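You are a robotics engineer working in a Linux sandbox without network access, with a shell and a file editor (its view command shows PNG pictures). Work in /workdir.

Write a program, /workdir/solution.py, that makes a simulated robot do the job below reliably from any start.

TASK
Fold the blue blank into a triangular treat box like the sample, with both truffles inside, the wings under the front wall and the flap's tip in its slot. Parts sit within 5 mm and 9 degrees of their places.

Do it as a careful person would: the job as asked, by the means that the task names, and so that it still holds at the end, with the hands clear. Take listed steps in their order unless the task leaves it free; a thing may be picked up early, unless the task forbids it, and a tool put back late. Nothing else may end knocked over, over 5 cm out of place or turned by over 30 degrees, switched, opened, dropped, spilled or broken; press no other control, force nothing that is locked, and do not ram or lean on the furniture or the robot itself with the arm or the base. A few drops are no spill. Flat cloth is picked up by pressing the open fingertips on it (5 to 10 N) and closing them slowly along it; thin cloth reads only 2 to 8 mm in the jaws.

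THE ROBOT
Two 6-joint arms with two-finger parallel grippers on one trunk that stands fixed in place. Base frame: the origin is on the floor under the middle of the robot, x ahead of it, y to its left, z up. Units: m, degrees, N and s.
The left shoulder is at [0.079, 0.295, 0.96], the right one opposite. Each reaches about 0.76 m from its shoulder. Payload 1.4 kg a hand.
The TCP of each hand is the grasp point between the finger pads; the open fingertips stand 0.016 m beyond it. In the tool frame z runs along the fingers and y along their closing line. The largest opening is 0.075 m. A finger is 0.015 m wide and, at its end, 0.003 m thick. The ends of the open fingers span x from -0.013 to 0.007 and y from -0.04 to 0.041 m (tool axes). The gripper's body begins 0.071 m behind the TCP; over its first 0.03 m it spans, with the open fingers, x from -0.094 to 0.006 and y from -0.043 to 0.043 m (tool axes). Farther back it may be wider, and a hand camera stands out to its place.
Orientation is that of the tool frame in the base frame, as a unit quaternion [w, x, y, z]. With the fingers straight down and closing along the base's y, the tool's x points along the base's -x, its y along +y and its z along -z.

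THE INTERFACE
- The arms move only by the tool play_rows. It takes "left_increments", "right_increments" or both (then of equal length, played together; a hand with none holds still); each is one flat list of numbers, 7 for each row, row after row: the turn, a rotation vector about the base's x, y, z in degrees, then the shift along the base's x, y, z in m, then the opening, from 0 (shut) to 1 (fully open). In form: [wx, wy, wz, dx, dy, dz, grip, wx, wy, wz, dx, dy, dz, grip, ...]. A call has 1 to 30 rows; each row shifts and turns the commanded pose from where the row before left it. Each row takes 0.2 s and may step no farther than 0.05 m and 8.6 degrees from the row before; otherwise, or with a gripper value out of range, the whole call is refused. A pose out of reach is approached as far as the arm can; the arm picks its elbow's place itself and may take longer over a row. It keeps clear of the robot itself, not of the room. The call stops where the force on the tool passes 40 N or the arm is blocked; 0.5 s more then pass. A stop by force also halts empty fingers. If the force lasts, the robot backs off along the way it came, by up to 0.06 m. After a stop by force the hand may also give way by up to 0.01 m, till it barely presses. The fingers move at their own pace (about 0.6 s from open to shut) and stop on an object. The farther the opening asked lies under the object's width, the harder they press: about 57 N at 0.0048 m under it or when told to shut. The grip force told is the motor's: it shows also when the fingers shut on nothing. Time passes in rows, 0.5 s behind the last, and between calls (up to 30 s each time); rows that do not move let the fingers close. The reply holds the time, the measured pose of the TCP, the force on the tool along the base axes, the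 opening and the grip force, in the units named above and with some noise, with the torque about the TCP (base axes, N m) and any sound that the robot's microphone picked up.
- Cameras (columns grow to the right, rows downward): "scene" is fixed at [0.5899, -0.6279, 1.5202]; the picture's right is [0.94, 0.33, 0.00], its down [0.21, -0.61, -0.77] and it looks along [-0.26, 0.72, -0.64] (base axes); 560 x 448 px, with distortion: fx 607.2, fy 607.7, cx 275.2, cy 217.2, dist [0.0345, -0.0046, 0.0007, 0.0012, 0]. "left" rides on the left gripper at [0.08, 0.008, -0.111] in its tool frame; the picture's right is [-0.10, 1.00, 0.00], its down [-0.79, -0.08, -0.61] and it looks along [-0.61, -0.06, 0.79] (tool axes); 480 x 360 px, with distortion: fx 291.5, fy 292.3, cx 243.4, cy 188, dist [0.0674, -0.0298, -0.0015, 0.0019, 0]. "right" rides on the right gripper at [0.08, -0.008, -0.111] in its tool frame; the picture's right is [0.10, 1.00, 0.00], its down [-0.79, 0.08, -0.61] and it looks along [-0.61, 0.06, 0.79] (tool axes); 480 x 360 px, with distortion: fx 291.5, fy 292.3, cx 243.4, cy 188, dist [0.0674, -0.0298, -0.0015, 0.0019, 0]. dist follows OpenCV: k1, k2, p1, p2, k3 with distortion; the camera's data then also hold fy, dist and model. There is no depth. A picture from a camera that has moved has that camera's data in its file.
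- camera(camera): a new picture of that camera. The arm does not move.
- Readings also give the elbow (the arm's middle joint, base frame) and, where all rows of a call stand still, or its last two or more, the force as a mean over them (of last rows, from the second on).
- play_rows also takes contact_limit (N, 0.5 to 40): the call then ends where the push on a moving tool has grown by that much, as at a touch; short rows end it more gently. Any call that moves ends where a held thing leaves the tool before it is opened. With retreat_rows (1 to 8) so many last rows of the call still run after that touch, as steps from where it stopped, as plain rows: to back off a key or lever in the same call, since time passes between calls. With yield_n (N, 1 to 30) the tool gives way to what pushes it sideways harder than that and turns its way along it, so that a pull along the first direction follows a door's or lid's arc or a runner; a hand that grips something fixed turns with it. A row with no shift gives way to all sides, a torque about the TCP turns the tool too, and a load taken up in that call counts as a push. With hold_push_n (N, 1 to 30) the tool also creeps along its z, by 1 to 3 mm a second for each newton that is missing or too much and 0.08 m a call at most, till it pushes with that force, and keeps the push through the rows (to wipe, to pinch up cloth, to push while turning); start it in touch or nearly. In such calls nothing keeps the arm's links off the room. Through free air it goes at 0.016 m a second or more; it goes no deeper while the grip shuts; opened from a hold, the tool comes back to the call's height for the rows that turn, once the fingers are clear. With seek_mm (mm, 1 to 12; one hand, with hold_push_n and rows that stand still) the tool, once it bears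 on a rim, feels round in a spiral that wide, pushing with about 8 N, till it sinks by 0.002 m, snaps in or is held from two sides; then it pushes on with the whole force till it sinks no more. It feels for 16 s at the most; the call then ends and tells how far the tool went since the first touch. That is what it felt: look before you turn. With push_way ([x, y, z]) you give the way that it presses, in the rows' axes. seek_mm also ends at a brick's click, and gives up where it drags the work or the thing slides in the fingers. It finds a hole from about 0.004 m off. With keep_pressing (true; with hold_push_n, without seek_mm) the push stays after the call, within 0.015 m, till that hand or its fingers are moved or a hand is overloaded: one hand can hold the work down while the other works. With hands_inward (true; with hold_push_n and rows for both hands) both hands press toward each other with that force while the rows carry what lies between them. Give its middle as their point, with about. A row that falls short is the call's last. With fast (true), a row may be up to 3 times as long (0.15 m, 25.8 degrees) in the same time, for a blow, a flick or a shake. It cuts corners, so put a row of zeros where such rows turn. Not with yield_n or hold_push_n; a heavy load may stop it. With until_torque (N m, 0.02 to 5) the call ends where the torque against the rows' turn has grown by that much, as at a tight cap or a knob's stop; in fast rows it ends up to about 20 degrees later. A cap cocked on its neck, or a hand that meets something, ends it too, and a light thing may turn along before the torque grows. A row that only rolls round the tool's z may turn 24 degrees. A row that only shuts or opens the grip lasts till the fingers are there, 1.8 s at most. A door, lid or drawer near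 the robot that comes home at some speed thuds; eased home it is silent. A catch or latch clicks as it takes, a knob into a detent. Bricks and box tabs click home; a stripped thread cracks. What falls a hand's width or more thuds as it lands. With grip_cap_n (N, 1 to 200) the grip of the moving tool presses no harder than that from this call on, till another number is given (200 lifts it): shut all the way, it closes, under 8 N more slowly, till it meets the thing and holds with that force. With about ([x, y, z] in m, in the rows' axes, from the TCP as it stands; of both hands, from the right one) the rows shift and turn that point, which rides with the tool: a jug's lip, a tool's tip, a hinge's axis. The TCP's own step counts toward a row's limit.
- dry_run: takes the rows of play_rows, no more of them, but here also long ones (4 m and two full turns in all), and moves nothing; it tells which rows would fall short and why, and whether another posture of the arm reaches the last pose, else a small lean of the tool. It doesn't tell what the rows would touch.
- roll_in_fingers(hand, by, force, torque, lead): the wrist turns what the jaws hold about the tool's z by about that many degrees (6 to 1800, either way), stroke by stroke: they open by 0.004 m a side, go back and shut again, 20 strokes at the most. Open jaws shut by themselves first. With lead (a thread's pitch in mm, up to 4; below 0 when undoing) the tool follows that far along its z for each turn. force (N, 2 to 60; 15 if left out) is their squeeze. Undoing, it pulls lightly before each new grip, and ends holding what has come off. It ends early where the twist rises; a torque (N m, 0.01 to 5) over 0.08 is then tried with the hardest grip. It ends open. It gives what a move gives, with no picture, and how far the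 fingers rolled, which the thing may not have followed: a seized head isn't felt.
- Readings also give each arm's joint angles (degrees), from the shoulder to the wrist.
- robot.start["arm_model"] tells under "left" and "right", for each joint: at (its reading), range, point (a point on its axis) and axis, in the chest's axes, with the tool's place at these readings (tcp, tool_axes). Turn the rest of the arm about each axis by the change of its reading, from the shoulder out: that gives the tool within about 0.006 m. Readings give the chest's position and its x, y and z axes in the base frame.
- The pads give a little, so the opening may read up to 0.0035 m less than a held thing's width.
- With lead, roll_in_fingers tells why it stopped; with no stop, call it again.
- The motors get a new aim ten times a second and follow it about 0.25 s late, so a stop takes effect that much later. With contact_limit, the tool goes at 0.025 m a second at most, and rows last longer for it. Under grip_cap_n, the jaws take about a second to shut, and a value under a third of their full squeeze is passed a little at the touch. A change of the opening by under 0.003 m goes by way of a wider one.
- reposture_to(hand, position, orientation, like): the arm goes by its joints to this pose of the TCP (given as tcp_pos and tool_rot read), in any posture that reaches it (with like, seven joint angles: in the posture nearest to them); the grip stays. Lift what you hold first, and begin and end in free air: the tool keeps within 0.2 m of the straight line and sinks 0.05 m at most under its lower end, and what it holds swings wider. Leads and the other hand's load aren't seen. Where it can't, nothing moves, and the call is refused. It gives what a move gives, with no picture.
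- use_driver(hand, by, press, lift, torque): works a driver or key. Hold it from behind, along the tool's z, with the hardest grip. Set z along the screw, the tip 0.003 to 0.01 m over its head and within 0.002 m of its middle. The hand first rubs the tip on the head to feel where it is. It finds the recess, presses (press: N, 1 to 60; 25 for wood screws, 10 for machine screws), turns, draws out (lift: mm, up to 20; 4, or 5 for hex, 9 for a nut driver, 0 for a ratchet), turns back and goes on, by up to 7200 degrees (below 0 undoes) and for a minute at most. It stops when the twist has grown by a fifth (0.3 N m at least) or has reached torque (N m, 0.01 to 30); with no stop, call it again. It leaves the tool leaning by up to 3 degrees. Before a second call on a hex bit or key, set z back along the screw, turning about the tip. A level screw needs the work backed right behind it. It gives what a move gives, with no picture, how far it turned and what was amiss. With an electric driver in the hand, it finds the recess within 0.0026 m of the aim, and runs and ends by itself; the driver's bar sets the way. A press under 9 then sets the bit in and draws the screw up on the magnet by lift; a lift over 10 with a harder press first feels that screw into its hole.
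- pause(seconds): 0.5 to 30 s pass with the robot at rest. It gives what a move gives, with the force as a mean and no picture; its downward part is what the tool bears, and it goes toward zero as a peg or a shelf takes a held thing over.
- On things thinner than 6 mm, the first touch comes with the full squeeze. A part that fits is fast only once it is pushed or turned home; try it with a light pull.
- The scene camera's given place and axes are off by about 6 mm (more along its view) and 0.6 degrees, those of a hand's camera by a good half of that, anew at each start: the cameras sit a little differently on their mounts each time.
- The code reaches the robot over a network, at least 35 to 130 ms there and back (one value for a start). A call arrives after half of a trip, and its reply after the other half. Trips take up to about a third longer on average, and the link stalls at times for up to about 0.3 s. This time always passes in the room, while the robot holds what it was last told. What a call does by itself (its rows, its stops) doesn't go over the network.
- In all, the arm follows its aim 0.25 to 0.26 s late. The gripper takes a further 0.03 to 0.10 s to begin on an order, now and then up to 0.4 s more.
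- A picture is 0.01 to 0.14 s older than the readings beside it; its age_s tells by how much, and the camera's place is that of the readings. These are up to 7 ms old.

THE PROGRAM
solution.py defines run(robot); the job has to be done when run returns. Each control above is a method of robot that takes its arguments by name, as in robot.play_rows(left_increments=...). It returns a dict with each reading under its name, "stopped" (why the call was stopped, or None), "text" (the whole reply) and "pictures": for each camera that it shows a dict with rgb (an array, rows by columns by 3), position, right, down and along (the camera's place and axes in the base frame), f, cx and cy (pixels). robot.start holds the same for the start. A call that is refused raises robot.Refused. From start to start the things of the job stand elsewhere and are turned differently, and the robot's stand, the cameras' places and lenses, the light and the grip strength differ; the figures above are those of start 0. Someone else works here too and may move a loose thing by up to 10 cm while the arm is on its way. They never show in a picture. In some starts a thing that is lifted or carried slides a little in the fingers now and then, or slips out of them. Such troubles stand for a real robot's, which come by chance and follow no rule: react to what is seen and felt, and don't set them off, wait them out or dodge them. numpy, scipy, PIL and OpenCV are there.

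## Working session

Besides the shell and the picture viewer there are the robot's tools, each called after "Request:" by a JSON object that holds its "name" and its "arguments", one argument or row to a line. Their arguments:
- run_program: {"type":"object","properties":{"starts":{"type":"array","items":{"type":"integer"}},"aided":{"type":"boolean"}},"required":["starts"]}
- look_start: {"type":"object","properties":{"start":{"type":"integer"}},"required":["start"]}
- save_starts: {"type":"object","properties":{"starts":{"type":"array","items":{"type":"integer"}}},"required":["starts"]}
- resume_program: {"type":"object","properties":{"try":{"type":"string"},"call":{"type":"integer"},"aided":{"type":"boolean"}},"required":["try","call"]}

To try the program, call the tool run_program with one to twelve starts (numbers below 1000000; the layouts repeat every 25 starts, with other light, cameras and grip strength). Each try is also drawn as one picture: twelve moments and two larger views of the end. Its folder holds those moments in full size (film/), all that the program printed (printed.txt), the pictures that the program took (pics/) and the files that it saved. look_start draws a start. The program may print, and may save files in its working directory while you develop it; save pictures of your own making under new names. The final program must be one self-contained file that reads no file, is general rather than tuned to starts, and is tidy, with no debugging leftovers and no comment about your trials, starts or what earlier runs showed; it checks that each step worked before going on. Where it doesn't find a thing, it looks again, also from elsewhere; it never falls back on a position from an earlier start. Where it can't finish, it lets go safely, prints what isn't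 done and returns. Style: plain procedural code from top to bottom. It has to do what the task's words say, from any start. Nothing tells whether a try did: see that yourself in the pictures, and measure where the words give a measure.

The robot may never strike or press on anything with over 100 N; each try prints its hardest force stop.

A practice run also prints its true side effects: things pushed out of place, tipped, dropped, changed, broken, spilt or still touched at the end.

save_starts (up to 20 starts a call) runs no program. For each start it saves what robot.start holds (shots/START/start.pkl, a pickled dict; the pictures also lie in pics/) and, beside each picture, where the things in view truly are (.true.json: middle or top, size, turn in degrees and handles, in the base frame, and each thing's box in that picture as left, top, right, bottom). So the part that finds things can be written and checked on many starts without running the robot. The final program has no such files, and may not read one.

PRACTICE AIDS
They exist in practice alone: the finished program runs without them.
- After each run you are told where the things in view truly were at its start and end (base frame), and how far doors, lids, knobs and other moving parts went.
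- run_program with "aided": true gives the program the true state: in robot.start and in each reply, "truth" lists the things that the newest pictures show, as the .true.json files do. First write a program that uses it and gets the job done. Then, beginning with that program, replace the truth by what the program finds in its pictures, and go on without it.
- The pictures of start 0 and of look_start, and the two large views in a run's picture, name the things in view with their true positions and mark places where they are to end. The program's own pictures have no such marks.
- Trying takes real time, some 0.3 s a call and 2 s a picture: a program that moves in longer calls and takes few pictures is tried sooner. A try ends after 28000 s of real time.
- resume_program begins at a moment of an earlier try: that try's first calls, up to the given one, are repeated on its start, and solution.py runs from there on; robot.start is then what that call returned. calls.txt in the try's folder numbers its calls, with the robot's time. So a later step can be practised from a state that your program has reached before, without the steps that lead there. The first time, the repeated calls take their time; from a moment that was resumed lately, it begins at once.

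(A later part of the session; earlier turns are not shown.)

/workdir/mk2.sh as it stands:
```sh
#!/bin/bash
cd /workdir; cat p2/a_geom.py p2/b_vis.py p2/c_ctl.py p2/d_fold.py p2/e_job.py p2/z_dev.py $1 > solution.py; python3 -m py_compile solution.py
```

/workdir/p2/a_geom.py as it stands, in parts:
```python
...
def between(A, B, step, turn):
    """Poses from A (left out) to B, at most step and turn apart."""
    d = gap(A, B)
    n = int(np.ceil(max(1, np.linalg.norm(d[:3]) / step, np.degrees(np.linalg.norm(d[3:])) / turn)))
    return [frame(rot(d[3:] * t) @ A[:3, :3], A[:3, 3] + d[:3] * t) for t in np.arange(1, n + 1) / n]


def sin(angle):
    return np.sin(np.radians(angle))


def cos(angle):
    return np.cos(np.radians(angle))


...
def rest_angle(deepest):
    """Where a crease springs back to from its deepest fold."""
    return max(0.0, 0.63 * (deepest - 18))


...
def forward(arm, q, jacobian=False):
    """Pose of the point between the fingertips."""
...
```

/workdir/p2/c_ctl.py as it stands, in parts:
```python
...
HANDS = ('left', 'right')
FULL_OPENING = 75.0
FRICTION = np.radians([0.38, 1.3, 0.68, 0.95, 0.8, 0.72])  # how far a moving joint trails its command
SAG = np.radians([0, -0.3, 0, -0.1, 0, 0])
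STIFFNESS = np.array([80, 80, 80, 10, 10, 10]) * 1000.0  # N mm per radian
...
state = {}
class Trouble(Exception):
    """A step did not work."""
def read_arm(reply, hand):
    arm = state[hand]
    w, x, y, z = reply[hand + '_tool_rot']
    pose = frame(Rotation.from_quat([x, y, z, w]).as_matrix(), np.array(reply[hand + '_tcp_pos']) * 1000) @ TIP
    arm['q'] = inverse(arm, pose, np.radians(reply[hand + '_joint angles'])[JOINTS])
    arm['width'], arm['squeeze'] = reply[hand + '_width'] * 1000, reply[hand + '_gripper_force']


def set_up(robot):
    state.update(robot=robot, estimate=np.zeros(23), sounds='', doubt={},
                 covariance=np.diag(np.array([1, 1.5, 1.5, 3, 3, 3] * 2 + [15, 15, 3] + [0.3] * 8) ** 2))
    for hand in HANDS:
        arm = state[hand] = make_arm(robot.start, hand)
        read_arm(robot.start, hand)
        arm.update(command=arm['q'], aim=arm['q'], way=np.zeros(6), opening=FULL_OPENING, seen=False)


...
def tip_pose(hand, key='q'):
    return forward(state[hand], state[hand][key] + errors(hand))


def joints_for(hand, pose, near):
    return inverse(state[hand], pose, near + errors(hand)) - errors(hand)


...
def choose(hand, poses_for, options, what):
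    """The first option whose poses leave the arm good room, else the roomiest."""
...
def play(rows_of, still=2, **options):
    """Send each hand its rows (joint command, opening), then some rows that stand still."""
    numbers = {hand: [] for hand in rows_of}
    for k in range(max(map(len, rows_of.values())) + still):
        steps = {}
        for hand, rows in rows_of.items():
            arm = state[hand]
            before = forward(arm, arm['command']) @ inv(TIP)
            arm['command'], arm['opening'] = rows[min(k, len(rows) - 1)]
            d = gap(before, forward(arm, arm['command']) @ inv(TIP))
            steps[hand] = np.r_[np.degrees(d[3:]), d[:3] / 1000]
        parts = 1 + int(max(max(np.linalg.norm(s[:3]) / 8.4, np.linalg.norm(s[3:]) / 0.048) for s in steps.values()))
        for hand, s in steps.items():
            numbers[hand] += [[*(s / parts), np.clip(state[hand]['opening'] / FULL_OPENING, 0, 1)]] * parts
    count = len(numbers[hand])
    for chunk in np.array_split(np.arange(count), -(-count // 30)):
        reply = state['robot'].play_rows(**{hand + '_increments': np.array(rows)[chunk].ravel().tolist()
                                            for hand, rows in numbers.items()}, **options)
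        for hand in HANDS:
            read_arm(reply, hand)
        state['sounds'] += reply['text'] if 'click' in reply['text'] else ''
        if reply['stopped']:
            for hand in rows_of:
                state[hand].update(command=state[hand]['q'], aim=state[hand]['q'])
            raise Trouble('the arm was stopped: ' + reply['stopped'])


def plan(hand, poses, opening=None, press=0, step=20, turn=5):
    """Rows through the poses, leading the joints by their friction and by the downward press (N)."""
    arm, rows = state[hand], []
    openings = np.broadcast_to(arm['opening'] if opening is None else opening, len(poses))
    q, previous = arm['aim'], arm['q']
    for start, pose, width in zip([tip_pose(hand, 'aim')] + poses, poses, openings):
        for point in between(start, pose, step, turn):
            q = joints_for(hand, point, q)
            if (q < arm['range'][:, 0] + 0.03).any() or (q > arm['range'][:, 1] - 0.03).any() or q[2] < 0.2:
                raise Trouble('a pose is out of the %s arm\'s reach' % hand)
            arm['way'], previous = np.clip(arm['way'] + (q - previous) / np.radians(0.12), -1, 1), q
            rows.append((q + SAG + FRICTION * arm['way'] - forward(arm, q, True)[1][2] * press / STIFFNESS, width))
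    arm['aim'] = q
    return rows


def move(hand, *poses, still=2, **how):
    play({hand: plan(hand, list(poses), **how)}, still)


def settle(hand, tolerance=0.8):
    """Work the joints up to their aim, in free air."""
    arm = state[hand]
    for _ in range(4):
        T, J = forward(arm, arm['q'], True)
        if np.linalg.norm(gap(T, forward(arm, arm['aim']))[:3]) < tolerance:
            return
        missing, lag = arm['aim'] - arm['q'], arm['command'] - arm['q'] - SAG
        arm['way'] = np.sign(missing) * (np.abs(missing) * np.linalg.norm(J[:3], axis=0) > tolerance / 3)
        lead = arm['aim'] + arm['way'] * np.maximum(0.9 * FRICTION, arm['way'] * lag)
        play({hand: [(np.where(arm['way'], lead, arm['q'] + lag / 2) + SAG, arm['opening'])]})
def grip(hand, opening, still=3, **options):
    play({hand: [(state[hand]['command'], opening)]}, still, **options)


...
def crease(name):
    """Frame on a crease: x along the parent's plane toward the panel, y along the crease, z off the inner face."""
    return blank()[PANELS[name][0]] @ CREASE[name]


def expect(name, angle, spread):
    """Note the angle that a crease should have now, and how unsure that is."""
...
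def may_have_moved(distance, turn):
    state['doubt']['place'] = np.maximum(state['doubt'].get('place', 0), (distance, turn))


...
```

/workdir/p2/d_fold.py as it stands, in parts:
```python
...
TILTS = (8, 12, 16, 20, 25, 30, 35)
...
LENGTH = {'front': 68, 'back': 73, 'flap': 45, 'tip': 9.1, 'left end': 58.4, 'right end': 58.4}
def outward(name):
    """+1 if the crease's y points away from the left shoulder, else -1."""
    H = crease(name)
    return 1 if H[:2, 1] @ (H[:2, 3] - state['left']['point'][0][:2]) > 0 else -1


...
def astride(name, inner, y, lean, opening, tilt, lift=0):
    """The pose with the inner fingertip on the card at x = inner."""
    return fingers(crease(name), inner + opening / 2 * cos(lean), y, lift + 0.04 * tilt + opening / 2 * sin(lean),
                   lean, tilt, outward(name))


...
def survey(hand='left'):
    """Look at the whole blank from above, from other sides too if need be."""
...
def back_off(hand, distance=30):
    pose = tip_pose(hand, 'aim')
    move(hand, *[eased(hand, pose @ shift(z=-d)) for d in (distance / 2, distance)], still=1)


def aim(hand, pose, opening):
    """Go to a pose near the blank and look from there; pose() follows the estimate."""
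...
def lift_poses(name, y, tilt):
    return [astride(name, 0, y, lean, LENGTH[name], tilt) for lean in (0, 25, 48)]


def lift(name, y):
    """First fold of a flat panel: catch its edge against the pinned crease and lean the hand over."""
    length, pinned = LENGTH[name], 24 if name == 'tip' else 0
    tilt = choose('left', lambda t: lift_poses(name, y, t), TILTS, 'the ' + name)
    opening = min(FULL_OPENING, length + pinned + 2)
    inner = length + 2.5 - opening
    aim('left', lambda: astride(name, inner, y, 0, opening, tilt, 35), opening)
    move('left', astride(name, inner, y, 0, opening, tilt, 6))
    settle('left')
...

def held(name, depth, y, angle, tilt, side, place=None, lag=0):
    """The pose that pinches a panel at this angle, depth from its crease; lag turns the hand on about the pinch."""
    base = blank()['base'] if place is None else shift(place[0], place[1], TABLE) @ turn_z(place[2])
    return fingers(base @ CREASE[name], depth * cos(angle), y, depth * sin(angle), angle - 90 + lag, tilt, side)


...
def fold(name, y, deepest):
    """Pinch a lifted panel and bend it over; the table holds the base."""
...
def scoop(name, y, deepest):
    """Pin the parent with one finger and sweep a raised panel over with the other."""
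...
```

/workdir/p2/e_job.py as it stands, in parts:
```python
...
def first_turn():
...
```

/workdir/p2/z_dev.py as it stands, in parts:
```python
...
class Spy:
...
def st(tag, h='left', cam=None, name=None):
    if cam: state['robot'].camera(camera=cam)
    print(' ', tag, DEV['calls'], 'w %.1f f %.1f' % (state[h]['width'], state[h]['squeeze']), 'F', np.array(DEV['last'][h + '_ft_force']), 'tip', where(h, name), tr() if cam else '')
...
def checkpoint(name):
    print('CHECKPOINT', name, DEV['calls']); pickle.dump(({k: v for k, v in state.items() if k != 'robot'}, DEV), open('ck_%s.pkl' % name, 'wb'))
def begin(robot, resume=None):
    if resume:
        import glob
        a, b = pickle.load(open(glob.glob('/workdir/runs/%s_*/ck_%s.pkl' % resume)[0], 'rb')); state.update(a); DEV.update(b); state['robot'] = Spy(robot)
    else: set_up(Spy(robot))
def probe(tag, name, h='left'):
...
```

```bash
cd /workdir && cat runs/031_start17/printed.txt | sed 's/| read.*| cam/| cam/; s/dq.*ang/ang/' | cut -c1-150
```

```text
tilt 8 P 20 lean 0
look left 14 True 121/121 jump [ 1.3  1.5 -0.2] EST [437.4 100.1  -7.5]  | TRUE [441. 106.] -8 t0 
  down 21 True w 75.0 f 0.0 F [-1.2  0.4 21.9] Ty -0.46 | cam A 68.2 0.0 B -6.8 0.6 lean -0.4 ang 0
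  w 71.8 23 True w 72.9 f 5.7 F [-1.9 -2.4 22.9] Ty -0.18 | cam A 67.2 -0.0 B -5.7 0.5 lean -0.4 ang 0
  w 68.6 25 True w 69.5 f 3.9 F [-1.6 -0.4 22.2] Ty -0.20 | cam A 67.4 -0.4 B -2.1 0.0 lean -0.4 ang 0
  w 65.4 27 True w 66.6 f 6.6 F [-0.1  0.5 22.6] Ty -0.12 | cam A 67.3 -0.3 B 0.7 0.1 lean -0.4 ang 0
  w 62.2 29 True w 63.8 f 7.8 F [ 0.9  1.4 23.1] Ty 0.14 | cam A 67.2 -0.1 B 3.4 0.1 lean -0.2 ang 0
  w 59.0 31 True w 60.9 f 12.6 F [ 0.2 -2.3 22.3] Ty 0.19 | cam A 67.1 -0.3 B 6.2 -0.2 lean -0.1 ang 1
tilt 8 P 28 lean 0
look left 35 True 119/119 jump [-0.  -5.   0.2] EST [437.3 105.   -6.6]  | TRUE [440. 110.] -7 t0 
  down 42 False w 74.8 f 0.0 F [-1.3 -3.2 28.6] Ty -0.37 | cam A 64.8 -8.0 B -10.0 -7.0 lean -0.8 ang 0
  w 71.8 44 False w 73.5 f 10.9 F [-1.4 -2.7 28.3] Ty -0.07 | cam A 64.8 -7.6 B -8.7 -6.7 lean -0.7 ang 1
  w 68.6 46 True w 69.7 f 7.2 F [-1.  -1.9 29.3] Ty -0.25 | cam A 67.8 -4.8 B -1.9 -4.4 lean -0.4 ang 1
  w 65.4 48 True w 68.0 f 14.2 F [ 0.4 -2.1 28. ] Ty 0.18 | cam A 67.7 -4.7 B -0.3 -4.4 lean -0.2 ang 1
  w 62.2 50 True w 64.0 f 11.1 F [ 1.  -1.  29.4] Ty 0.21 | cam A 67.3 -4.6 B 3.3 -4.3 lean -0.3 ang 1
  w 59.0 52 False w 62.2 f 18.6 F [ 1.5 -2.4 29.3] Ty 0.32 | cam A 63.1 -7.6 B 0.9 -6.6 lean -0.8 ang 1
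tilt 25 P 20 lean 0
look left 56 True 110/110 jump [ 0.9 -2.9  0.1] EST [435.9 108.4  -6.2]  | TRUE [440. 115.] -6 t0 
  down 63 True w 74.8 f 0.1 F [-1.4 -1.3 23.3] Ty -0.59 | cam A 69.6 0.1 B -5.2 0.7 lean -0.5 ang 0
  w 71.8 65 True w 72.2 f 2.8 F [-1.1 -0.6 23.6] Ty -0.34 | cam A 67.5 0.3 B -4.7 0.9 lean -0.5 ang 0
  w 68.6 67 True w 68.9 f 3.1 F [-0.6 -1.4 23.5] Ty -0.31 | cam A 67.4 0.1 B -1.5 0.8 lean -0.6 ang 0
  w 65.4 69 True w 66.4 f 5.4 F [ 1.6 -1.5 22.4] Ty 0.25 | cam A 67.6 0.3 B 1.2 0.9 lean -0.5 ang 0
  w 62.2 71 True w 63.0 f 5.1 F [ 1.4 -2.  23.8] Ty -0.13 | cam A 67.3 0.2 B 4.3 0.7 lean -0.4 ang 0
  w 59.0 73 True w 61.1 f 12.1 F [ 1.3 -1.6 22.3] Ty 0.31 | cam A 67.2 0.4 B 6.1 0.5 lean -0.1 ang 1
tilt 8 P 20 lean -1
look left 77 True 113/113 jump [ 3.  -6.6 -0.1] EST [433.2 114.7  -5.8]  | TRUE [436. 120.] -6 t0 
  down 81 True w 74.8 f 0.1 F [-4.5 -4.3 21.4] Ty -0.74 | cam A 70.1 -0.6 B -4.7 0.5 lean -0.8 ang 0
  w 71.8 83 True w 71.6 f 0.0 F [-4.5 -5.1 20.8] Ty -0.48 | cam A 67.7 -0.4 B -3.9 0.5 lean -0.7 ang 0
  w 68.6 85 True w 68.9 f 1.7 F [-2.9 -4.  20.9] Ty -0.41 | cam A 67.5 -0.4 B -1.4 0.5 lean -0.8 ang 0
  w 65.4 87 True w 65.5 f 3.9 F [-3.4 -3.4 19.9] Ty -0.25 | cam A 67.5 -0.4 B 2.0 0.5 lean -0.7 ang 1
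  w 62.2 89 True w 63.0 f 2.4 F [-1.5 -2.8 21. ] Ty -0.29 | cam A 67.3 -0.3 B 4.3 0.5 lean -0.8 ang 1
  w 59.0 91 True w 59.4 f 4.0 F [-0.8 -1.8 20.6] Ty -0.17 | cam A 67.2 0.2 B 7.8 0.9 lean -0.7 ang 1
```

```bash
cd /workdir
python - <<'EOF'
import re
s=open('p2/c_ctl.py').read()
s=s.replace("""    arm['width'], arm['squeeze'] = reply[hand + '_width'] * 1000, reply[hand + '_gripper_force']
""","""    arm['width'], arm['squeeze'] = reply[hand + '_width'] * 1000, reply[hand + '_gripper_force']
    arm['torque'] = np.array(reply[hand + '_torque'])
""")
open('p2/c_ctl.py','w').write(s)
s=open('p2/d_fold.py').read()
a=s.index('def lift(name, y):'); b=s.index('def held(')
s=s[:a]+'''def lift(name, y, cap=5):
    """First fold of a flat panel: catch its edge against the pinned crease and lean the hand over."""
    length, pinned = LENGTH[name], 24 if name == 'tip' else 0
    tilt = choose('left', lambda t: lift_poses(name, y, t), TILTS, 'the ' + name)
    opening = min(FULL_OPENING, length + pinned + 6)
    inner, lean = length + 2.5 - opening, 0
    aim('left', lambda: astride(name, inner, y, 0, opening, tilt, 35), opening)
    move('left', astride(name, inner, y, 0, opening, tilt, 6))
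    settle('left')
    for _ in range(5):
        move('left', astride(name, inner, y, lean, opening, tilt), press=20, still=3)
        uneven = state['left']['torque'] @ crease(name)[:3, 1] / (0.01 * opening) - 0.1
        st('down %.1f %.2f' % (lean, uneven), name=name)
        if abs(uneven) < 0.3:
            break
        lean -= np.clip(uneven * 0.8, -0.8, 0.8)
    grip('left', opening - 14, still=6, grip_cap_n=cap)
    st('caught', name=name)
    inner, poses = length - 0.5 - state['left']['width'], []
    for angle in np.arange(3, 49 if not pinned else 73, 3):
        x, z = length * cos(angle) - min(inner, 0), length * sin(angle)
        poses.append(astride(name, inner, y, lean + np.degrees(np.arctan2(z, x)), np.hypot(x, z) - max(inner, 0), tilt))
    for k in range(0, len(poses), 4):
        move('left', *poses[k:k + 4], press=20, turn=8)
        st('leaned', cam='left', name=name)
    grip('left', min(FULL_OPENING, state['left']['width'] + 10), still=1, grip_cap_n=200)
    back_off('left')
    expect(name, rest_angle(angle), 10)
    may_have_moved(8, 4)


'''+s[b:]
open('p2/d_fold.py','w').write(s)
EOF
cat > e11.py <<'EOF'
def run(robot):
    begin(robot, ('029', 'presented'))
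    lift('front', -20 * outward('front'))
    lift('back', 25)
    survey()
EOF
./mk2.sh e11.py
cat > out.sh <<'EOF'
#!/bin/bash
d=$(ls -d /workdir/runs/* | tail -${2:-1} | head -1); echo $d; cut -c1-${1:-190} $d/printed.txt
EOF
chmod +x out.sh
```

```text
(no output)
```

Request:
{"name": "resume_program", "arguments": {
  "try": "runs/029_start17",
  "call": 12,
  "aided": true
}}

```text
start 17: the program ran to its end; ended at 81 s after 42 calls; force stops 0; side effects: none; picture: runs/032_start17/film.png
truly, at the start (base frame, m): blue box blank middle [0.421, 0.11, 0.751], turned 6.0 degrees; gold truffle middle [0.416, -0.143, 0.764], turned -86.0 degrees; gold truffle middle [0.423, -0.214, 0.764], turned -85.0 degrees; blue box blank left end middle [0.352, 0.104, 0.751], turned to 0.0 degrees (shut 90.0, open 0.0); blue box blank left wing middle [0.342, 0.076, 0.751], turned to 0.0 degrees (shut 90.0, open 0.0); blue box blank back middle [0.414, 0.181, 0.751], turned to 0.0 degrees (shut 120.0, open 0.0); blue box blank front middle [0.428, 0.042, 0.751], turned to 0.0 degrees (shut 120.0, open 0.0); blue box blank flap middle [0.408, 0.234, 0.751], turned to 0.0 degrees (shut 120.0, open 0.0); blue box blank right end middle [0.49, 0.118, 0.751], turned to 0.0 degrees (shut 90.0, open 0.0); blue box blank tip middle [0.405, 0.265, 0.751], turned to 0.0 degrees (shut 90.0, open 0.0); blue box blank right wing middle [0.506, 0.093, 0.751], turned to 0.0 degrees (shut 90.0, open 0.0); ruler middle [0.42, -0.58, 0.751], turned -10.0 degrees; finished sample box middle [0.474, 0.365, 0.782], turned -92.0 degrees; truffle dish middle [0.42, -0.185, 0.754], turned -85.0 degrees; base of the mint box middle [0.673, 0.093, 0.774], turned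 to -0.0 degrees (shut 0.0, open 19.0); right side of the mint box middle [0.677, 0.058, 0.766], turned to 0.0 degrees (shut 0.0, open 19.0)
truly, at the end (base frame, m): blue box blank middle [0.441, 0.11, 0.751], turned -8.0 degrees; gold truffle middle [0.416, -0.143, 0.764], turned -86.0 degrees; gold truffle middle [0.423, -0.214, 0.764], turned -85.0 degrees; blue box blank right end middle [0.51, 0.101, 0.751], turned to 0.5 degrees (shut 90.0, open 0.0); blue box blank front middle [0.432, 0.042, 0.753], turned to 4.6 degrees (shut 120.0, open 0.0); blue box blank right wing middle [0.519, 0.072, 0.751], turned to 0.0 degrees (shut 90.0, open 0.0); blue box blank back middle [0.451, 0.18, 0.751], turned to 0.4 degrees (shut 120.0, open 0.0); blue box blank left end middle [0.373, 0.12, 0.751], turned to 1.1 degrees (shut 90.0, open 0.0); blue box blank left wing middle [0.356, 0.096, 0.751], turned to 0.0 degrees (shut 90.0, open 0.0); blue box blank flap middle [0.459, 0.233, 0.752], turned to 0.4 degrees (shut 120.0, open 0.0); base of the mint box middle [0.673, 0.093, 0.774], turned to -0.0 degrees (shut 0.0, open 19.0); right side of the mint box middle [0.677, 0.058, 0.766], turned to 0.0 degrees (shut 0.0, open 19.0); front of the mint box middle [0.696, 0.071, 0.78], turned to -0.0 degrees (shut 0.0, open 19.0); right front gusset of the mint box middle [0.697, 0.045, 0.767], turned to 0.0 degrees (shut 0.0, open -90.0); right back gusset of the mint box middle [0.693, 0.048, 0.75], turned to -0.1 degrees (shut 0.0, open 90.0); taped front base flap of the blue box middle [0.699, 0.161, 0.77], turned to 0.1 degrees (shut 90.0, open 0.0)
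truly, parts that move: blue box blank left end turns from 90 (shut) to 0 (open) degrees: 0 at the start, 0 to 1.1 on the way, 1.1 at the end; blue box blank left wing turns from 90 (shut) to 0 (open) degrees: 0 at the start, 0 to 0 on the way, 0 at the end; blue box blank back turns from 120 (shut) to 0 (open) degrees: 0 at the start, 0 to 0.4 on the way, 0.4 at the end; blue box blank front turns from 120 (shut) to 0 (open) degrees: 0 at the start, 0 to 10.9 on the way, 4.6 at the end; blue box blank flap turns from 120 (shut) to 0 (open) degrees: 0 at the start, -0.1 to 0.4 on the way, 0.4 at the end; blue box blank right end turns from 90 (shut) to 0 (open) degrees: 0 at the start, 0 to 0.5 on the way, 0.5 at the end; blue box blank tip turns from 90 (shut) to 0 (open) degrees: 0 at the start, 0 to 0 on the way, -0 at the end; blue box blank right wing turns from 90 (shut) to 0 (open) degrees: 0 at the start, 0 to 0 on the way, 0 at the end
look left 14 True 119/120 jump [ 1.3  1.4 -0.2] EST [437.5 100.1  -7.5]  | TRUE [441. 106.] -8 t0 
  down 0.0 -0.56 20 w 75.0 f 0.0 F [ 0.6  1.  21.7] tip [ 31.4 -24.4  -2.1] 
  down 0.5 -0.01 21 w 75.0 f 0.2 F [ 2.2 -2.  16.8] tip [ 29.8 -22.9  -1.1] 
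  caught 22 w 73.1 f 6.8 F [ 0.9 -2.5 15.6] tip [ 29.8 -22.9  -1.1] 
  leaned 24 w 72.7 f 5.5 F [ 1.3 -4.8 17.4] tip [ 27.2 -22.9   4.8] TRUE [441. 105.] -8 t0 front=11
  leaned 26 w 62.8 f 0.1 F [-0.8 -3.3 16.9] tip [ 22.4 -22.9   9.8] TRUE [442. 106.] -8 t0 front=4
  leaned 28 w 58.8 f 0.0 F [ 2.8 -3.2 17.4] tip [ 17.6 -22.   14.4] TRUE [442. 106.] -8 t0 front=4
  leaned 30 w 58.6 f 0.0 F [ 0.4 -0.1 21.9] tip [ 12.8 -22.9  17.5] TRUE [442. 107.] -8 t0 front=4
look left 34 True 133/138 jump [-1.1 -5.1  0.6] EST [437.9 104.1  -8.2] front=4 | TRUE [441. 110.] -8 t0 front=4
  down 0.0 0.31 39 w 74.3 f 0.0 F [-3.   2.1 23. ] tip [38.9 32.9 -1.8] 
  down -0.2 0.50 40 w 74.3 f 0.0 F [-4.3  2.6 21. ] tip [37.8 32.9 -1.5] 
  down -0.6 0.14 41 w 74.3 f 0.1 F [-0.4 -0.1 16. ] tip [39.6 31.8 -0.6] 
  caught 42 w 60.9 f 3.1 F [-1.  -0.6 14.7] tip [39.5 31.  -0.8] 
  leaned 44 w 60.1 f 0.0 F [-3.7  3.4 19.7] tip [35.7 32.1  3. ] TRUE [441. 110.] -8 t0 front=5
  leaned 46 w 59.8 f 0.0 F [-3.4  4.1 22.9] tip [32.6 31.9  9. ] TRUE [441. 110.] -8 t0 front=5
  leaned 48 w 59.4 f 0.1 F [-4.5  3.7 20.6] tip [28.6 31.8 14.2] TRUE [441. 110.] -8 t0 front=5
  leaned 50 w 59.2 f 0.1 F [-4.3  3.8 21.3] tip [24.1 32.  18.7] TRUE [441. 110.] -8 t0 front=5
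look left 54 True 128/128 jump [-0.6 -0.9 -1.7] EST [437.6 105.1  -7.8] front=5 | TRUE [441. 110.] -8 t0 front=5
```

```bash
cd /workdir && python - <<'EOF'
s=open('p2/d_fold.py').read()
s=s.replace("""    for angle in np.arange(3, 49 if not pinned else 73, 3):""","""    for angle in np.arange(8, 57 if not pinned else 73, 8):""")
s=s.replace("""    for k in range(0, len(poses), 4):
        move('left', *poses[k:k + 4], press=20, turn=8)
        st('leaned', cam='left', name=name)
""","""    play({'left': plan('left', poses, press=20, turn=8.3)}, 0, grip_cap_n=cap2)
    st('leaned', cam='left', name=name)
""").replace("def lift(name, y, cap=5)","def lift(name, y, cap=5, cap2=10)")
open('p2/d_fold.py','w').write(s)
EOF
cat > e11.py <<'EOF'
def run(robot):
    begin(robot, ('029', 'presented'))
    lift('front', -20 * outward('front'))
    survey()
EOF
./mk2.sh e11.py
```

```text
(no output)
```

Request:
{"name": "resume_program", "arguments": {
  "try": "runs/029_start17",
  "call": 12,
  "aided": true
}}

```text
start 17: the program crashed; ended at 33 s after 8 calls; force stops 1, the hardest at 40 N; side effects: none; picture: runs/033_start17/film.png
truly, at the start (base frame, m): blue box blank middle [0.421, 0.11, 0.751], turned 6.0 degrees; gold truffle middle [0.416, -0.143, 0.764], turned -86.0 degrees; gold truffle middle [0.423, -0.214, 0.764], turned -85.0 degrees; blue box blank left end middle [0.352, 0.104, 0.751], turned to 0.0 degrees (shut 90.0, open 0.0); blue box blank left wing middle [0.342, 0.076, 0.751], turned to 0.0 degrees (shut 90.0, open 0.0); blue box blank back middle [0.414, 0.181, 0.751], turned to 0.0 degrees (shut 120.0, open 0.0); blue box blank front middle [0.428, 0.042, 0.751], turned to 0.0 degrees (shut 120.0, open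 0.0); blue box blank flap middle [0.408, 0.234, 0.751], turned to 0.0 degrees (shut 120.0, open 0.0); blue box blank right end middle [0.49, 0.118, 0.751], turned to 0.0 degrees (shut 90.0, open 0.0); blue box blank tip middle [0.405, 0.265, 0.751], turned to 0.0 degrees (shut 90.0, open 0.0); blue box blank right wing middle [0.506, 0.093, 0.751], turned to 0.0 degrees (shut 90.0, open 0.0); ruler middle [0.42, -0.58, 0.751], turned -10.0 degrees; finished sample box middle [0.474, 0.365, 0.782], turned -92.0 degrees; truffle dish middle [0.42, -0.185, 0.754], turned -85.0 degrees; base of the mint box middle [0.673, 0.093, 0.774], turned to -0.0 degrees (shut 0.0, open 19.0); right side of the mint box middle [0.677, 0.058, 0.766], turned to 0.0 degrees (shut 0.0, open 19.0)
truly, at the end (base frame, m): blue box blank middle [0.441, 0.106, 0.751], turned -8.0 degrees; gold truffle middle [0.416, -0.143, 0.764], turned -86.0 degrees; gold truffle middle [0.423, -0.214, 0.764], turned -85.0 degrees; blue box blank front middle [0.432, 0.037, 0.751], turned to 0.0 degrees (shut 120.0, open 0.0); blue box blank left wing middle [0.356, 0.091, 0.751], turned to -0.0 degrees (shut 90.0, open 0.0); blue box blank left end middle [0.373, 0.115, 0.751], turned to 0.0 degrees (shut 90.0, open 0.0); blue box blank right wing middle [0.52, 0.069, 0.751], turned to -0.0 degrees (shut 90.0, open 0.0); blue box blank right end middle [0.51, 0.097, 0.751], turned to 0.0 degrees (shut 90.0, open 0.0); blue box blank back middle [0.451, 0.176, 0.751], turned to 0.0 degrees (shut 120.0, open 0.0); blue box blank flap middle [0.458, 0.229, 0.751], turned to -0.0 degrees (shut 120.0, open 0.0); blue box blank tip middle [0.462, 0.26, 0.751], turned to 0.0 degrees (shut 90.0, open 0.0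); truffle dish middle [0.42, -0.185, 0.754], turned -85.0 degrees; right side of the mint box middle [0.677, 0.058, 0.766], turned to 0.0 degrees (shut 0.0, open 19.0); base of the mint box middle [0.673, 0.093, 0.774], turned to -0.0 degrees (shut 0.0, open 19.0); right back gusset of the mint box middle [0.693, 0.048, 0.75], turned to -0.1 degrees (shut 0.0, open 90.0); ruler middle [0.42, -0.58, 0.751], turned -10.0 degrees
truly, parts that move: blue box blank left end turns from 90 (shut) to 0 (open) degrees: 0 at the start, 0 to 0.1 on the way, 0 at the end; blue box blank left wing turns from 90 (shut) to 0 (open) degrees: 0 at the start, 0 to 0 on the way, -0 at the end; blue box blank back turns from 120 (shut) to 0 (open) degrees: 0 at the start, 0 to 0 on the way, 0 at the end; blue box blank front turns from 120 (shut) to 0 (open) degrees: 0 at the start, 0 to 0 on the way, 0 at the end; blue box blank flap turns from 120 (shut) to 0 (open) degrees: 0 at the start, 0 to 0 on the way, -0 at the end; blue box blank right end turns from 90 (shut) to 0 (open) degrees: 0 at the start, 0 to 0 on the way, 0 at the end; blue box blank tip turns from 90 (shut) to 0 (open) degrees: 0 at the start, 0 to 0 on the way, 0 at the end; blue box blank right wing turns from 90 (shut) to 0 (open) degrees: 0 at the start, 0 to 0 on the way, -0 at the end
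look left 14 True 119/120 jump [ 1.3  1.4 -0.2] EST [437.5 100.2  -7.5]  | TRUE [441. 106.] -8 t0 
Traceback (most recent call last):
  File "solution.py", line 978, in run
    lift('front', -20 * outward('front'))
    ~~~~^^^^^^^^^^^^^^^^^^^^^^^^^^^^^^^^^
  File "solution.py", line 714, in lift
    move('left', astride(name, inner, y, lean, opening, tilt), press=20, still=3)
    ~~~~^^^^^^^^^^^^^^^^^^^^^^^^^^^^^^^^^^^^^^^^^^^^^^^^^^^^^^^^^^^^^^^^^^^^^^^^^
  File "solution.py", line 443, in move
    play({hand: plan(hand, list(poses), **how)}, still)
    ~~~~^^^^^^^^^^^^^^^^^^^^^^^^^^^^^^^^^^^^^^^^^^^^^^^
  File "solution.py", line 423, in play
    raise Trouble('the arm was stopped: ' + reply['stopped'])
<run_path>.Trouble: the arm was stopped: stopped in row 3 (left hand): the force on the tool passed its limit at 40 N (the readings are from after the stop); the commanded pose is now the measured one
```

```bash
cd /workdir && python - <<'EOF'
s=open('p2/c_ctl.py').read()
a=s.index('def plan('); b=s.index('def move(')
s=s[:a]+'''def plan(hand, poses, opening=None, press=0, step=20, turn=5):
    """Rows through the poses, leading the joints by their friction and by the downward press (N).

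    A press is taken off before the hand moves, and put on gently at the first pose."""
    arm, rows = state[hand], []

    def add(width):
        lead = SAG + FRICTION * arm['way'] - forward(arm, arm['aim'], True)[1][2] * arm['press'] / STIFFNESS
        rows.append((arm['aim'] + lead, width))

    openings = np.broadcast_to(arm['opening'] if opening is None else opening, len(poses))
    previous = arm['q']
    if press < arm['press']:
        arm['press'] = press
        add(arm['opening'])
    for pose, width in zip(poses, openings):
        for point in between(tip_pose(hand, 'aim'), pose, step, turn):
            q = joints_for(hand, point, arm['aim'])
            if (q < arm['range'][:, 0] + 0.03).any() or (q > arm['range'][:, 1] - 0.03).any() or q[2] < 0.2:
                raise Trouble('a pose is out of the %s arm\\'s reach' % hand)
            arm['way'] = np.clip(arm['way'] + (q - previous) / np.radians(0.12), -1, 1)
            arm['aim'] = previous = q
            add(width)
        while arm['press'] < press:
            arm['press'] = min(press, arm['press'] + np.clip(arm['press'], 2, 6))
            add(width)
    return rows


'''+s[b:]
s=s.replace("way=np.zeros(6), opening","way=np.zeros(6), press=0, opening")
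s=s.replace("state[hand].update(command=state[hand]['q'], aim=state[hand]['q'])","state[hand].update(command=state[hand]['q'], aim=state[hand]['q'], press=0)")
open('p2/c_ctl.py','w').write(s)
s=open('p2/z_dev.py').read()
s=s.replace("state['robot'] = Spy(robot)\n","state['robot'] = Spy(robot); [state[h].setdefault('press', 0) for h in HANDS]\n")
open('p2/z_dev.py','w').write(s)
EOF
./mk2.sh e11.py
```

```text
(no output)
```

Request:
{"name": "resume_program", "arguments": {
  "try": "runs/029_start17",
  "call": 12,
  "aided": true
}}

```text
start 17: the program ran to its end; ended at 49 s after 15 calls; force stops 0; side effects: none; picture: runs/034_start17/film.png
truly, at the start (base frame, m): blue box blank middle [0.421, 0.11, 0.751], turned 6.0 degrees; gold truffle middle [0.416, -0.143, 0.764], turned -86.0 degrees; gold truffle middle [0.423, -0.214, 0.764], turned -85.0 degrees; blue box blank left end middle [0.352, 0.104, 0.751], turned to 0.0 degrees (shut 90.0, open 0.0); blue box blank left wing middle [0.342, 0.076, 0.751], turned to 0.0 degrees (shut 90.0, open 0.0); blue box blank back middle [0.414, 0.181, 0.751], turned to 0.0 degrees (shut 120.0, open 0.0); blue box blank front middle [0.428, 0.042, 0.751], turned to 0.0 degrees (shut 120.0, open 0.0); blue box blank flap middle [0.408, 0.234, 0.751], turned to 0.0 degrees (shut 120.0, open 0.0); blue box blank right end middle [0.49, 0.118, 0.751], turned to 0.0 degrees (shut 90.0, open 0.0); blue box blank tip middle [0.405, 0.265, 0.751], turned to 0.0 degrees (shut 90.0, open 0.0); blue box blank right wing middle [0.506, 0.093, 0.751], turned to 0.0 degrees (shut 90.0, open 0.0); ruler middle [0.42, -0.58, 0.751], turned -10.0 degrees; finished sample box middle [0.474, 0.365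, 0.782], turned -92.0 degrees; truffle dish middle [0.42, -0.185, 0.754], turned -85.0 degrees; base of the mint box middle [0.673, 0.093, 0.774], turned to -0.0 degrees (shut 0.0, open 19.0); right side of the mint box middle [0.677, 0.058, 0.766], turned to 0.0 degrees (shut 0.0, open 19.0)
truly, at the end (base frame, m): blue box blank middle [0.441, 0.106, 0.751], turned -8.0 degrees; gold truffle middle [0.416, -0.143, 0.764], turned -86.0 degrees; gold truffle middle [0.423, -0.214, 0.764], turned -85.0 degrees; blue box blank front middle [0.432, 0.041, 0.764], turned to 23.7 degrees (shut 120.0, open 0.0); blue box blank right end middle [0.51, 0.097, 0.751], turned to 0.5 degrees (shut 90.0, open 0.0); blue box blank right wing middle [0.519, 0.069, 0.751], turned to 0.0 degrees (shut 90.0, open 0.0); blue box blank back middle [0.45, 0.177, 0.751], turned to 0.0 degrees (shut 120.0, open 0.0); blue box blank left end middle [0.372, 0.116, 0.751], turned to 1.3 degrees (shut 90.0, open 0.0); blue box blank left wing middle [0.356, 0.091, 0.751], turned to 0.0 degrees (shut 90.0, open 0.0); blue box blank flap middle [0.457, 0.229, 0.751], turned to -0.0 degrees (shut 120.0, open 0.0); base of the mint box middle [0.673, 0.093, 0.774], turned to -0.0 degrees (shut 0.0, open 19.0); right side of the mint box middle [0.677, 0.058, 0.766], turned to 0.0 degrees (shut 0.0, open 19.0); front of the mint box middle [0.696, 0.071, 0.78], turned to -0.0 degrees (shut 0.0, open 19.0); right front gusset of the mint box middle [0.697, 0.045, 0.767], turned to 0.0 degrees (shut 0.0, open -90.0); right back gusset of the mint box middle [0.693, 0.048, 0.75], turned to -0.1 degrees (shut 0.0, open 90.0); taped front base flap of the blue box middle [0.699, 0.161, 0.77], turned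 to 0.1 degrees (shut 90.0, open 0.0)
truly, parts that move: blue box blank left end turns from 90 (shut) to 0 (open) degrees: 0 at the start, 0 to 1.3 on the way, 1.3 at the end; blue box blank left wing turns from 90 (shut) to 0 (open) degrees: 0 at the start, 0 to 0 on the way, 0 at the end; blue box blank back turns from 120 (shut) to 0 (open) degrees: 0 at the start, 0 to 0 on the way, 0 at the end; blue box blank front turns from 120 (shut) to 0 (open) degrees: 0 at the start, 0 to 55.4 on the way, 23.7 at the end; blue box blank flap turns from 120 (shut) to 0 (open) degrees: 0 at the start, 0 to 0 on the way, -0 at the end; blue box blank right end turns from 90 (shut) to 0 (open) degrees: 0 at the start, 0 to 0.5 on the way, 0.5 at the end; blue box blank tip turns from 90 (shut) to 0 (open) degrees: 0 at the start, 0 to 0 on the way, 0 at the end; blue box blank right wing turns from 90 (shut) to 0 (open) degrees: 0 at the start, 0 to 0 on the way, 0 at the end
look left 14 True 119/120 jump [ 1.3  1.4 -0.2] EST [437.5 100.2  -7.5]  | TRUE [441. 106.] -8 t0 
  down 0.0 -0.12 20 w 75.0 f 0.0 F [-0.5  0.2 21.8] tip [ 31.7 -21.2  -2.1] 
  caught 21 w 68.5 f 6.2 F [-0.5  0.5 23.5] tip [ 33.3 -20.8  -2.3] 
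  leaned 23 w 63.8 f 10.3 F [ 0.3 -0.6 22.6] tip [ 16.1 -20.4  24. ] TRUE [441. 105.] -7 t0 front=55
look left 27 True 124/124 jump [-0.5 -1.2  0.2] EST [437.2 101.6  -7.7] front=24 | TRUE [441. 106.] -8 t0 front=24
```

```bash
cd /workdir && cat > e11.py <<'EOF'
def run(robot):
    begin(robot, ('029', 'presented'))
    lift('front', -20 * outward('front'))
    survey()
    checkpoint('front')
    first_turn()
    checkpoint('p1')
    for n in ('left end', 'right end'):
        lift(n, 0)
        survey()
    checkpoint('ends lifted')
EOF
./mk2.sh e11.py
```

```text
(no output)
```

Request:
{"name": "resume_program", "arguments": {
  "try": "runs/029_start17",
  "call": 12,
  "aided": true
}}

```text
start 17: the program ran to its end; ended at 199 s after 97 calls; force stops 0; side effects: none; picture: runs/035_start17/film.png
truly, at the start (base frame, m): blue box blank middle [0.421, 0.11, 0.751], turned 6.0 degrees; gold truffle middle [0.416, -0.143, 0.764], turned -86.0 degrees; gold truffle middle [0.423, -0.214, 0.764], turned -85.0 degrees; blue box blank left end middle [0.352, 0.104, 0.751], turned to 0.0 degrees (shut 90.0, open 0.0); blue box blank left wing middle [0.342, 0.076, 0.751], turned to 0.0 degrees (shut 90.0, open 0.0); blue box blank back middle [0.414, 0.181, 0.751], turned to 0.0 degrees (shut 120.0, open 0.0); blue box blank front middle [0.428, 0.042, 0.751], turned to 0.0 degrees (shut 120.0, open 0.0); blue box blank flap middle [0.408, 0.234, 0.751], turned to 0.0 degrees (shut 120.0, open 0.0); blue box blank right end middle [0.49, 0.118, 0.751], turned to 0.0 degrees (shut 90.0, open 0.0); blue box blank tip middle [0.405, 0.265, 0.751], turned to 0.0 degrees (shut 90.0, open 0.0); blue box blank right wing middle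 [0.506, 0.093, 0.751], turned to 0.0 degrees (shut 90.0, open 0.0); ruler middle [0.42, -0.58, 0.751], turned -10.0 degrees; finished sample box middle [0.474, 0.365, 0.782], turned -92.0 degrees; truffle dish middle [0.42, -0.185, 0.754], turned -85.0 degrees; base of the mint box middle [0.673, 0.093, 0.774], turned to -0.0 degrees (shut 0.0, open 19.0); right side of the mint box middle [0.677, 0.058, 0.766], turned to 0.0 degrees (shut 0.0, open 19.0)
truly, at the end (base frame, m): blue box blank middle [0.441, 0.101, 0.751], turned -116.0 degrees; gold truffle middle [0.416, -0.143, 0.764], turned -86.0 degrees; gold truffle middle [0.423, -0.214, 0.764], turned -85.0 degrees; blue box blank back middle [0.505, 0.07, 0.751], turned to 0.2 degrees (shut 120.0, open 0.0); blue box blank right end middle [0.411, 0.04, 0.758], turned to 23.3 degrees (shut 90.0, open 0.0); blue box blank left end middle [0.471, 0.161, 0.759], turned to 24.3 degrees (shut 90.0, open 0.0); blue box blank front middle [0.382, 0.13, 0.765], turned to 24.6 degrees (shut 120.0, open 0.0); blue box blank right wing middle [0.382, 0.041, 0.764], turned to 0.1 degrees (shut 90.0, open 0.0); blue box blank left wing middle [0.452, 0.184, 0.764], turned to 0.0 degrees (shut 90.0, open 0.0); blue box blank flap middle [0.552, 0.046, 0.751], turned to 0.9 degrees (shut 120.0, open 0.0); blue box blank tip middle [0.58, 0.032, 0.752], turned to 0.7 degrees (shut 90.0, open 0.0); base of the mint box middle [0.673, 0.093, 0.774], turned to -0.0 degrees (shut 0.0, open 19.0); right side of the mint box middle [0.677, 0.058, 0.766], turned to 0.0 degrees (shut 0.0, open 19.0); front of the mint box middle [0.696, 0.071, 0.78], turned to -0.0 degrees (shut 0.0, open 19.0); right front gusset of the mint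 box middle [0.697, 0.045, 0.767], turned to 0.0 degrees (shut 0.0, open -90.0); right back gusset of the mint box middle [0.693, 0.048, 0.75], turned to -0.1 degrees (shut 0.0, open 90.0)
truly, parts that move: blue box blank left end turns from 90 (shut) to 0 (open) degrees: 0 at the start, 0 to 56 on the way, 24.3 at the end; blue box blank left wing turns from 90 (shut) to 0 (open) degrees: 0 at the start, 0 to 0 on the way, 0 at the end; blue box blank back turns from 120 (shut) to 0 (open) degrees: 0 at the start, 0 to 3.8 on the way, 0.2 at the end; blue box blank front turns from 120 (shut) to 0 (open) degrees: 0 at the start, 0 to 55.5 on the way, 24.6 at the end; blue box blank flap turns from 120 (shut) to 0 (open) degrees: 0 at the start, 0 to 0.9 on the way, 0.9 at the end; blue box blank right end turns from 90 (shut) to 0 (open) degrees: 0 at the start, 0 to 54.1 on the way, 23.3 at the end; blue box blank tip turns from 90 (shut) to 0 (open) degrees: 0 at the start, 0 to 0.7 on the way, 0.7 at the end; blue box blank right wing turns from 90 (shut) to 0 (open) degrees: 0 at the start, 0 to 0.1 on the way, 0.1 at the end
ue 103/107 jump [ 0.9 -0.7 -0.7] EST [ 433.9   97.7 -117.4] front=25 | TRUE [439. 102.] -117 t0 front=25
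  around 43 w 18.9 f 0.1 F [ 1.9 -0.5  2.5] tip [ 50.5 -20.7  18.3] TRUE [439. 102.] -117 t0 front=25
  pinched 45 w 0.4 f 59.9 F [ 0.  -0.8 -4.3] tip [ 28.3 -19.8  45.1] TRUE [445. 100.] -116 t4 front=46 back=4
look left 50 True 179/179 jump [  0.1 -21.7   0.4] EST [ 433.9   94.7 -118.8] front=25 | TRUE [441.  99.] -118 t0 front=25
look left 52 True 103/108 jump [ 1.2 -1.1 -0.3] EST [ 434.7   94.7 -118.9] front=25 | TRUE [441.  99.] -118 t0 front=25
  around 56 w 19.1 f 0.0 F [0.9 2.  2.8] tip [ 49.6 -19.5  20.5] TRUE [442.  99.] -118 t0 front=25
  pinched 58 w 0.4 f 59.4 F [-0.5  0.4 -3.9] tip [ 29.2 -21.1  46.5] TRUE [447.  97.] -118 t4 front=46 back=4
look left 63 True 178/179 jump [  2.  -21.7   0.1] EST [ 435.3   96.1 -118.9] front=26 | TRUE [442.  99.] -118 t0 front=25
look left 65 True 92/93 jump [-0.5 -0.5 -0.3] EST [ 435.6   96.4 -119. ] front=26 | TRUE [442.  99.] -118 t0 front=25
  around 71 w 19.3 f 0.1 F [ 1.3  0.8 -4.3] tip [49.4 21.  21.8] TRUE [442.  99.] -118 t0 front=25
  pinched 73 w 0.4 f 59.8 F [-1.  -0.1 -4.3] tip [28.6 21.4 46.3] TRUE [448.  96.] -118 t3 front=47 back=3
look left 78 True 163/163 jump [  3.5 -20.1   0. ] EST [ 434.2   98.1 -116. ] front=27 | TRUE [441.  99.] -116 t0 front=25
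CHECKPOINT p1 78
look left 80 True 90/92 jump [-3.5 -1.7  0.5] EST [ 435.4   96.9 -116.3] front=26 | TRUE [441.  99.] -116 t0 front=25
  down 0.0 0.90 86 w 64.5 f 0.1 F [ 2.   1.7 22.4] tip [27.7  0.9 -2.4] 
  down -0.7 0.14 87 w 64.5 f 0.1 F [-1.3  1.2 16. ] tip [28.4  0.8 -1.6] 
  caught 88 w 58.6 f 2.8 F [-3.7  1.  14.4] tip [28.9  0.8 -1.6] 
  leaned 90 w 52.3 f 14.4 F [-1.5  5.2 21.6] tip [14.1 -0.5 20.4] TRUE [441. 100.] -116 t0 front=25 Lend=56
look left 94 True 140/140 jump [ 1.5 -0.3 -1.9] EST [ 436.9   97.3 -116.1] front=26 Lend=24 | TRUE [440.  99.] -116 t0 front=25 Lend=24
look left 96 True 98/98 jump [0.6 0.5 0.6] EST [ 437.2   97.1 -116.1] front=26 Lend=24 | TRUE [440.  99.] -116 t0 front=25 Lend=24
  down 0.0 0.28 102 w 63.8 f 0.1 F [ 0.7 -2.2 21.9] tip [28.3 -1.  -3.1] 
  caught 103 w 61.5 f 4.3 F [-1.1  0.5 22.8] tip [28.  -0.8 -2.9] 
  leaned 105 w 53.8 f 10.4 F [-4.2 -3.5 20.1] tip [15.3  0.  19.2] TRUE [440.  99.] -116 t0 front=25 Rend=54 Lend=24
look left 109 True 143/143 jump [ 0.2 -0.1 -0.7] EST [ 437.4   97.5 -116.6] front=26 Rend=23 Lend=24 | TRUE [441. 101.] -116 t0 front=25 Rend=23 Lend=24
CHECKPOINT ends lifted 109
```

```bash
cd /workdir && head -14 runs/035_start17/printed.txt | cut -c1-170; cat show.py; ls runs/035_start17/pics | grep png | tr '\n' ' '
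```

```text
look left 14 True 119/120 jump [ 1.3  1.4 -0.2] EST [437.5 100.2  -7.5]  | TRUE [441. 106.] -8 t0 
  down 0.0 -0.18 18 w 75.0 f 0.0 F [ 1.9 -0.9 22.5] tip [ 33.  -20.9  -2.3] 
  caught 19 w 66.6 f 6.7 F [ 2.  -2.  21.8] tip [ 33.7 -20.8  -2.7] 
  leaned 21 w 64.0 f 9.7 F [ 0.2 -0.7 23.7] tip [ 16.  -20.8  23.1] TRUE [442. 104.] -8 t0 front=56
look left 25 True 124/124 jump [-0.3 -1.1  0.4] EST [437.1 101.5  -7.8] front=23 | TRUE [441. 106.] -8 t0 front=23
CHECKPOINT front 25
look left 27 True 78/80 jump [ 1.3 -2.7 -0.6] EST [437.2 102.6  -8. ] front=23 | TRUE [441. 106.] -8 t0 front=23
  around 30 w 19.3 f 0.1 F [ 0.8 -1.6 -1.5] tip [ 52.  -20.6  18. ] TRUE [441. 106.] -8 t0 front=23
  pinched 32 w 0.4 f 54.0 F [ 3.6 -7.9 -1.6] tip [ 27.4 -16.1  41.5] TRUE [442. 114.] -6 t1 front=48
look left 37 True 165/166 jump [  3.  -23.3  -0.6] EST [ 433.8   97.7 -117.3] front=24 | TRUE [439. 102.] -117 t0 front=25
look left 39 True 103/107 jump [ 0.9 -0.7 -0.7] EST [ 433.9   97.7 -117.4] front=25 | TRUE [439. 102.] -117 t0 front=25
  around 43 w 18.9 f 0.1 F [ 1.9 -0.5  2.5] tip [ 50.5 -20.7  18.3] TRUE [439. 102.] -117 t0 front=25
  pinched 45 w 0.4 f 59.9 F [ 0.  -0.8 -4.3] tip [ 28.3 -19.8  45.1] TRUE [445. 100.] -116 t4 front=46 back=4
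look left 50 True 179/179 jump [  0.1 -21.7   0.4] EST [ 433.9   94.7 -118.8] front=25 | TRUE [441.  99.] -118 t0 front=25
import sys,glob,cv2,numpy as np
# show.py run_prefix cols scale idx...   (idx = index into pics after the start ones; negative ok)
run=sorted(glob.glob('runs/'+(sys.argv[1] if sys.argv[1]!='-' else '')+'*'))[-1]
f=[x for x in sorted(glob.glob(run+'/pics/*.png'),key=lambda x:int(x.split('/')[-1].split('_')[0])) if '/000_' not in x]
if len(sys.argv)==2: print(run,' '.join('%d:%s'%(i,x.split('/')[-1][:-4]) for i,x in enumerate(f))); sys.exit()
cols=int(sys.argv[2]); sc=float(sys.argv[3]); idx=[]
for a in sys.argv[4:]:
    if ':' in a: idx+=list(range(len(f)))[slice(*[int(x) if x else None for x in a.split(':')])]
    else: idx.append(int(a))
W,H=int(480*sc),int(360*sc); ims=[]
for i in idx:
    im=cv2.resize(cv2.imread(f[i]),(W,H),interpolation=cv2.INTER_CUBIC if sc>1 else cv2.INTER_AREA)
    cv2.putText(im,'%d %s'%(i,f[i].split('/')[-1][:-4]),(3,14),0,0.5,(0,255,255),1); ims.append(im)
while len(ims)%cols: ims.append(ims[0]*0)
cv2.imwrite('a.png',np.vstack([np.hstack(ims[i:i+cols]) for i in range(0,len(ims),cols)]))
017_left.png 019_left.png 028_left.png 033_left.png 036_left.png 039_left.png 042_left.png 049_left.png 051_left.png 056_left.png 058_left.png 065_left.png 067_left.png 072_left.png 074_left.png 081_left.png 084_left.png 091_left.png 093_left.png 100_left.png 102_left.png 114_left.png 119_left.png 121_left.png 131_left.png 136_left.png 
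```

```bash
cd /workdir && cat > e11.py <<'EOF'
def run(robot):
    begin(robot, ('035', 'ends lifted'))
    for n in ('left end', 'right end'):
        fold(n, 0, 135)
        survey()
    checkpoint('ends folded')
    for n in ('left end', 'right end'):
        scoop(n, 0, 164)
        survey()
    checkpoint('ends scooped')
EOF
./mk2.sh e11.py
```

```text
(no output)
```

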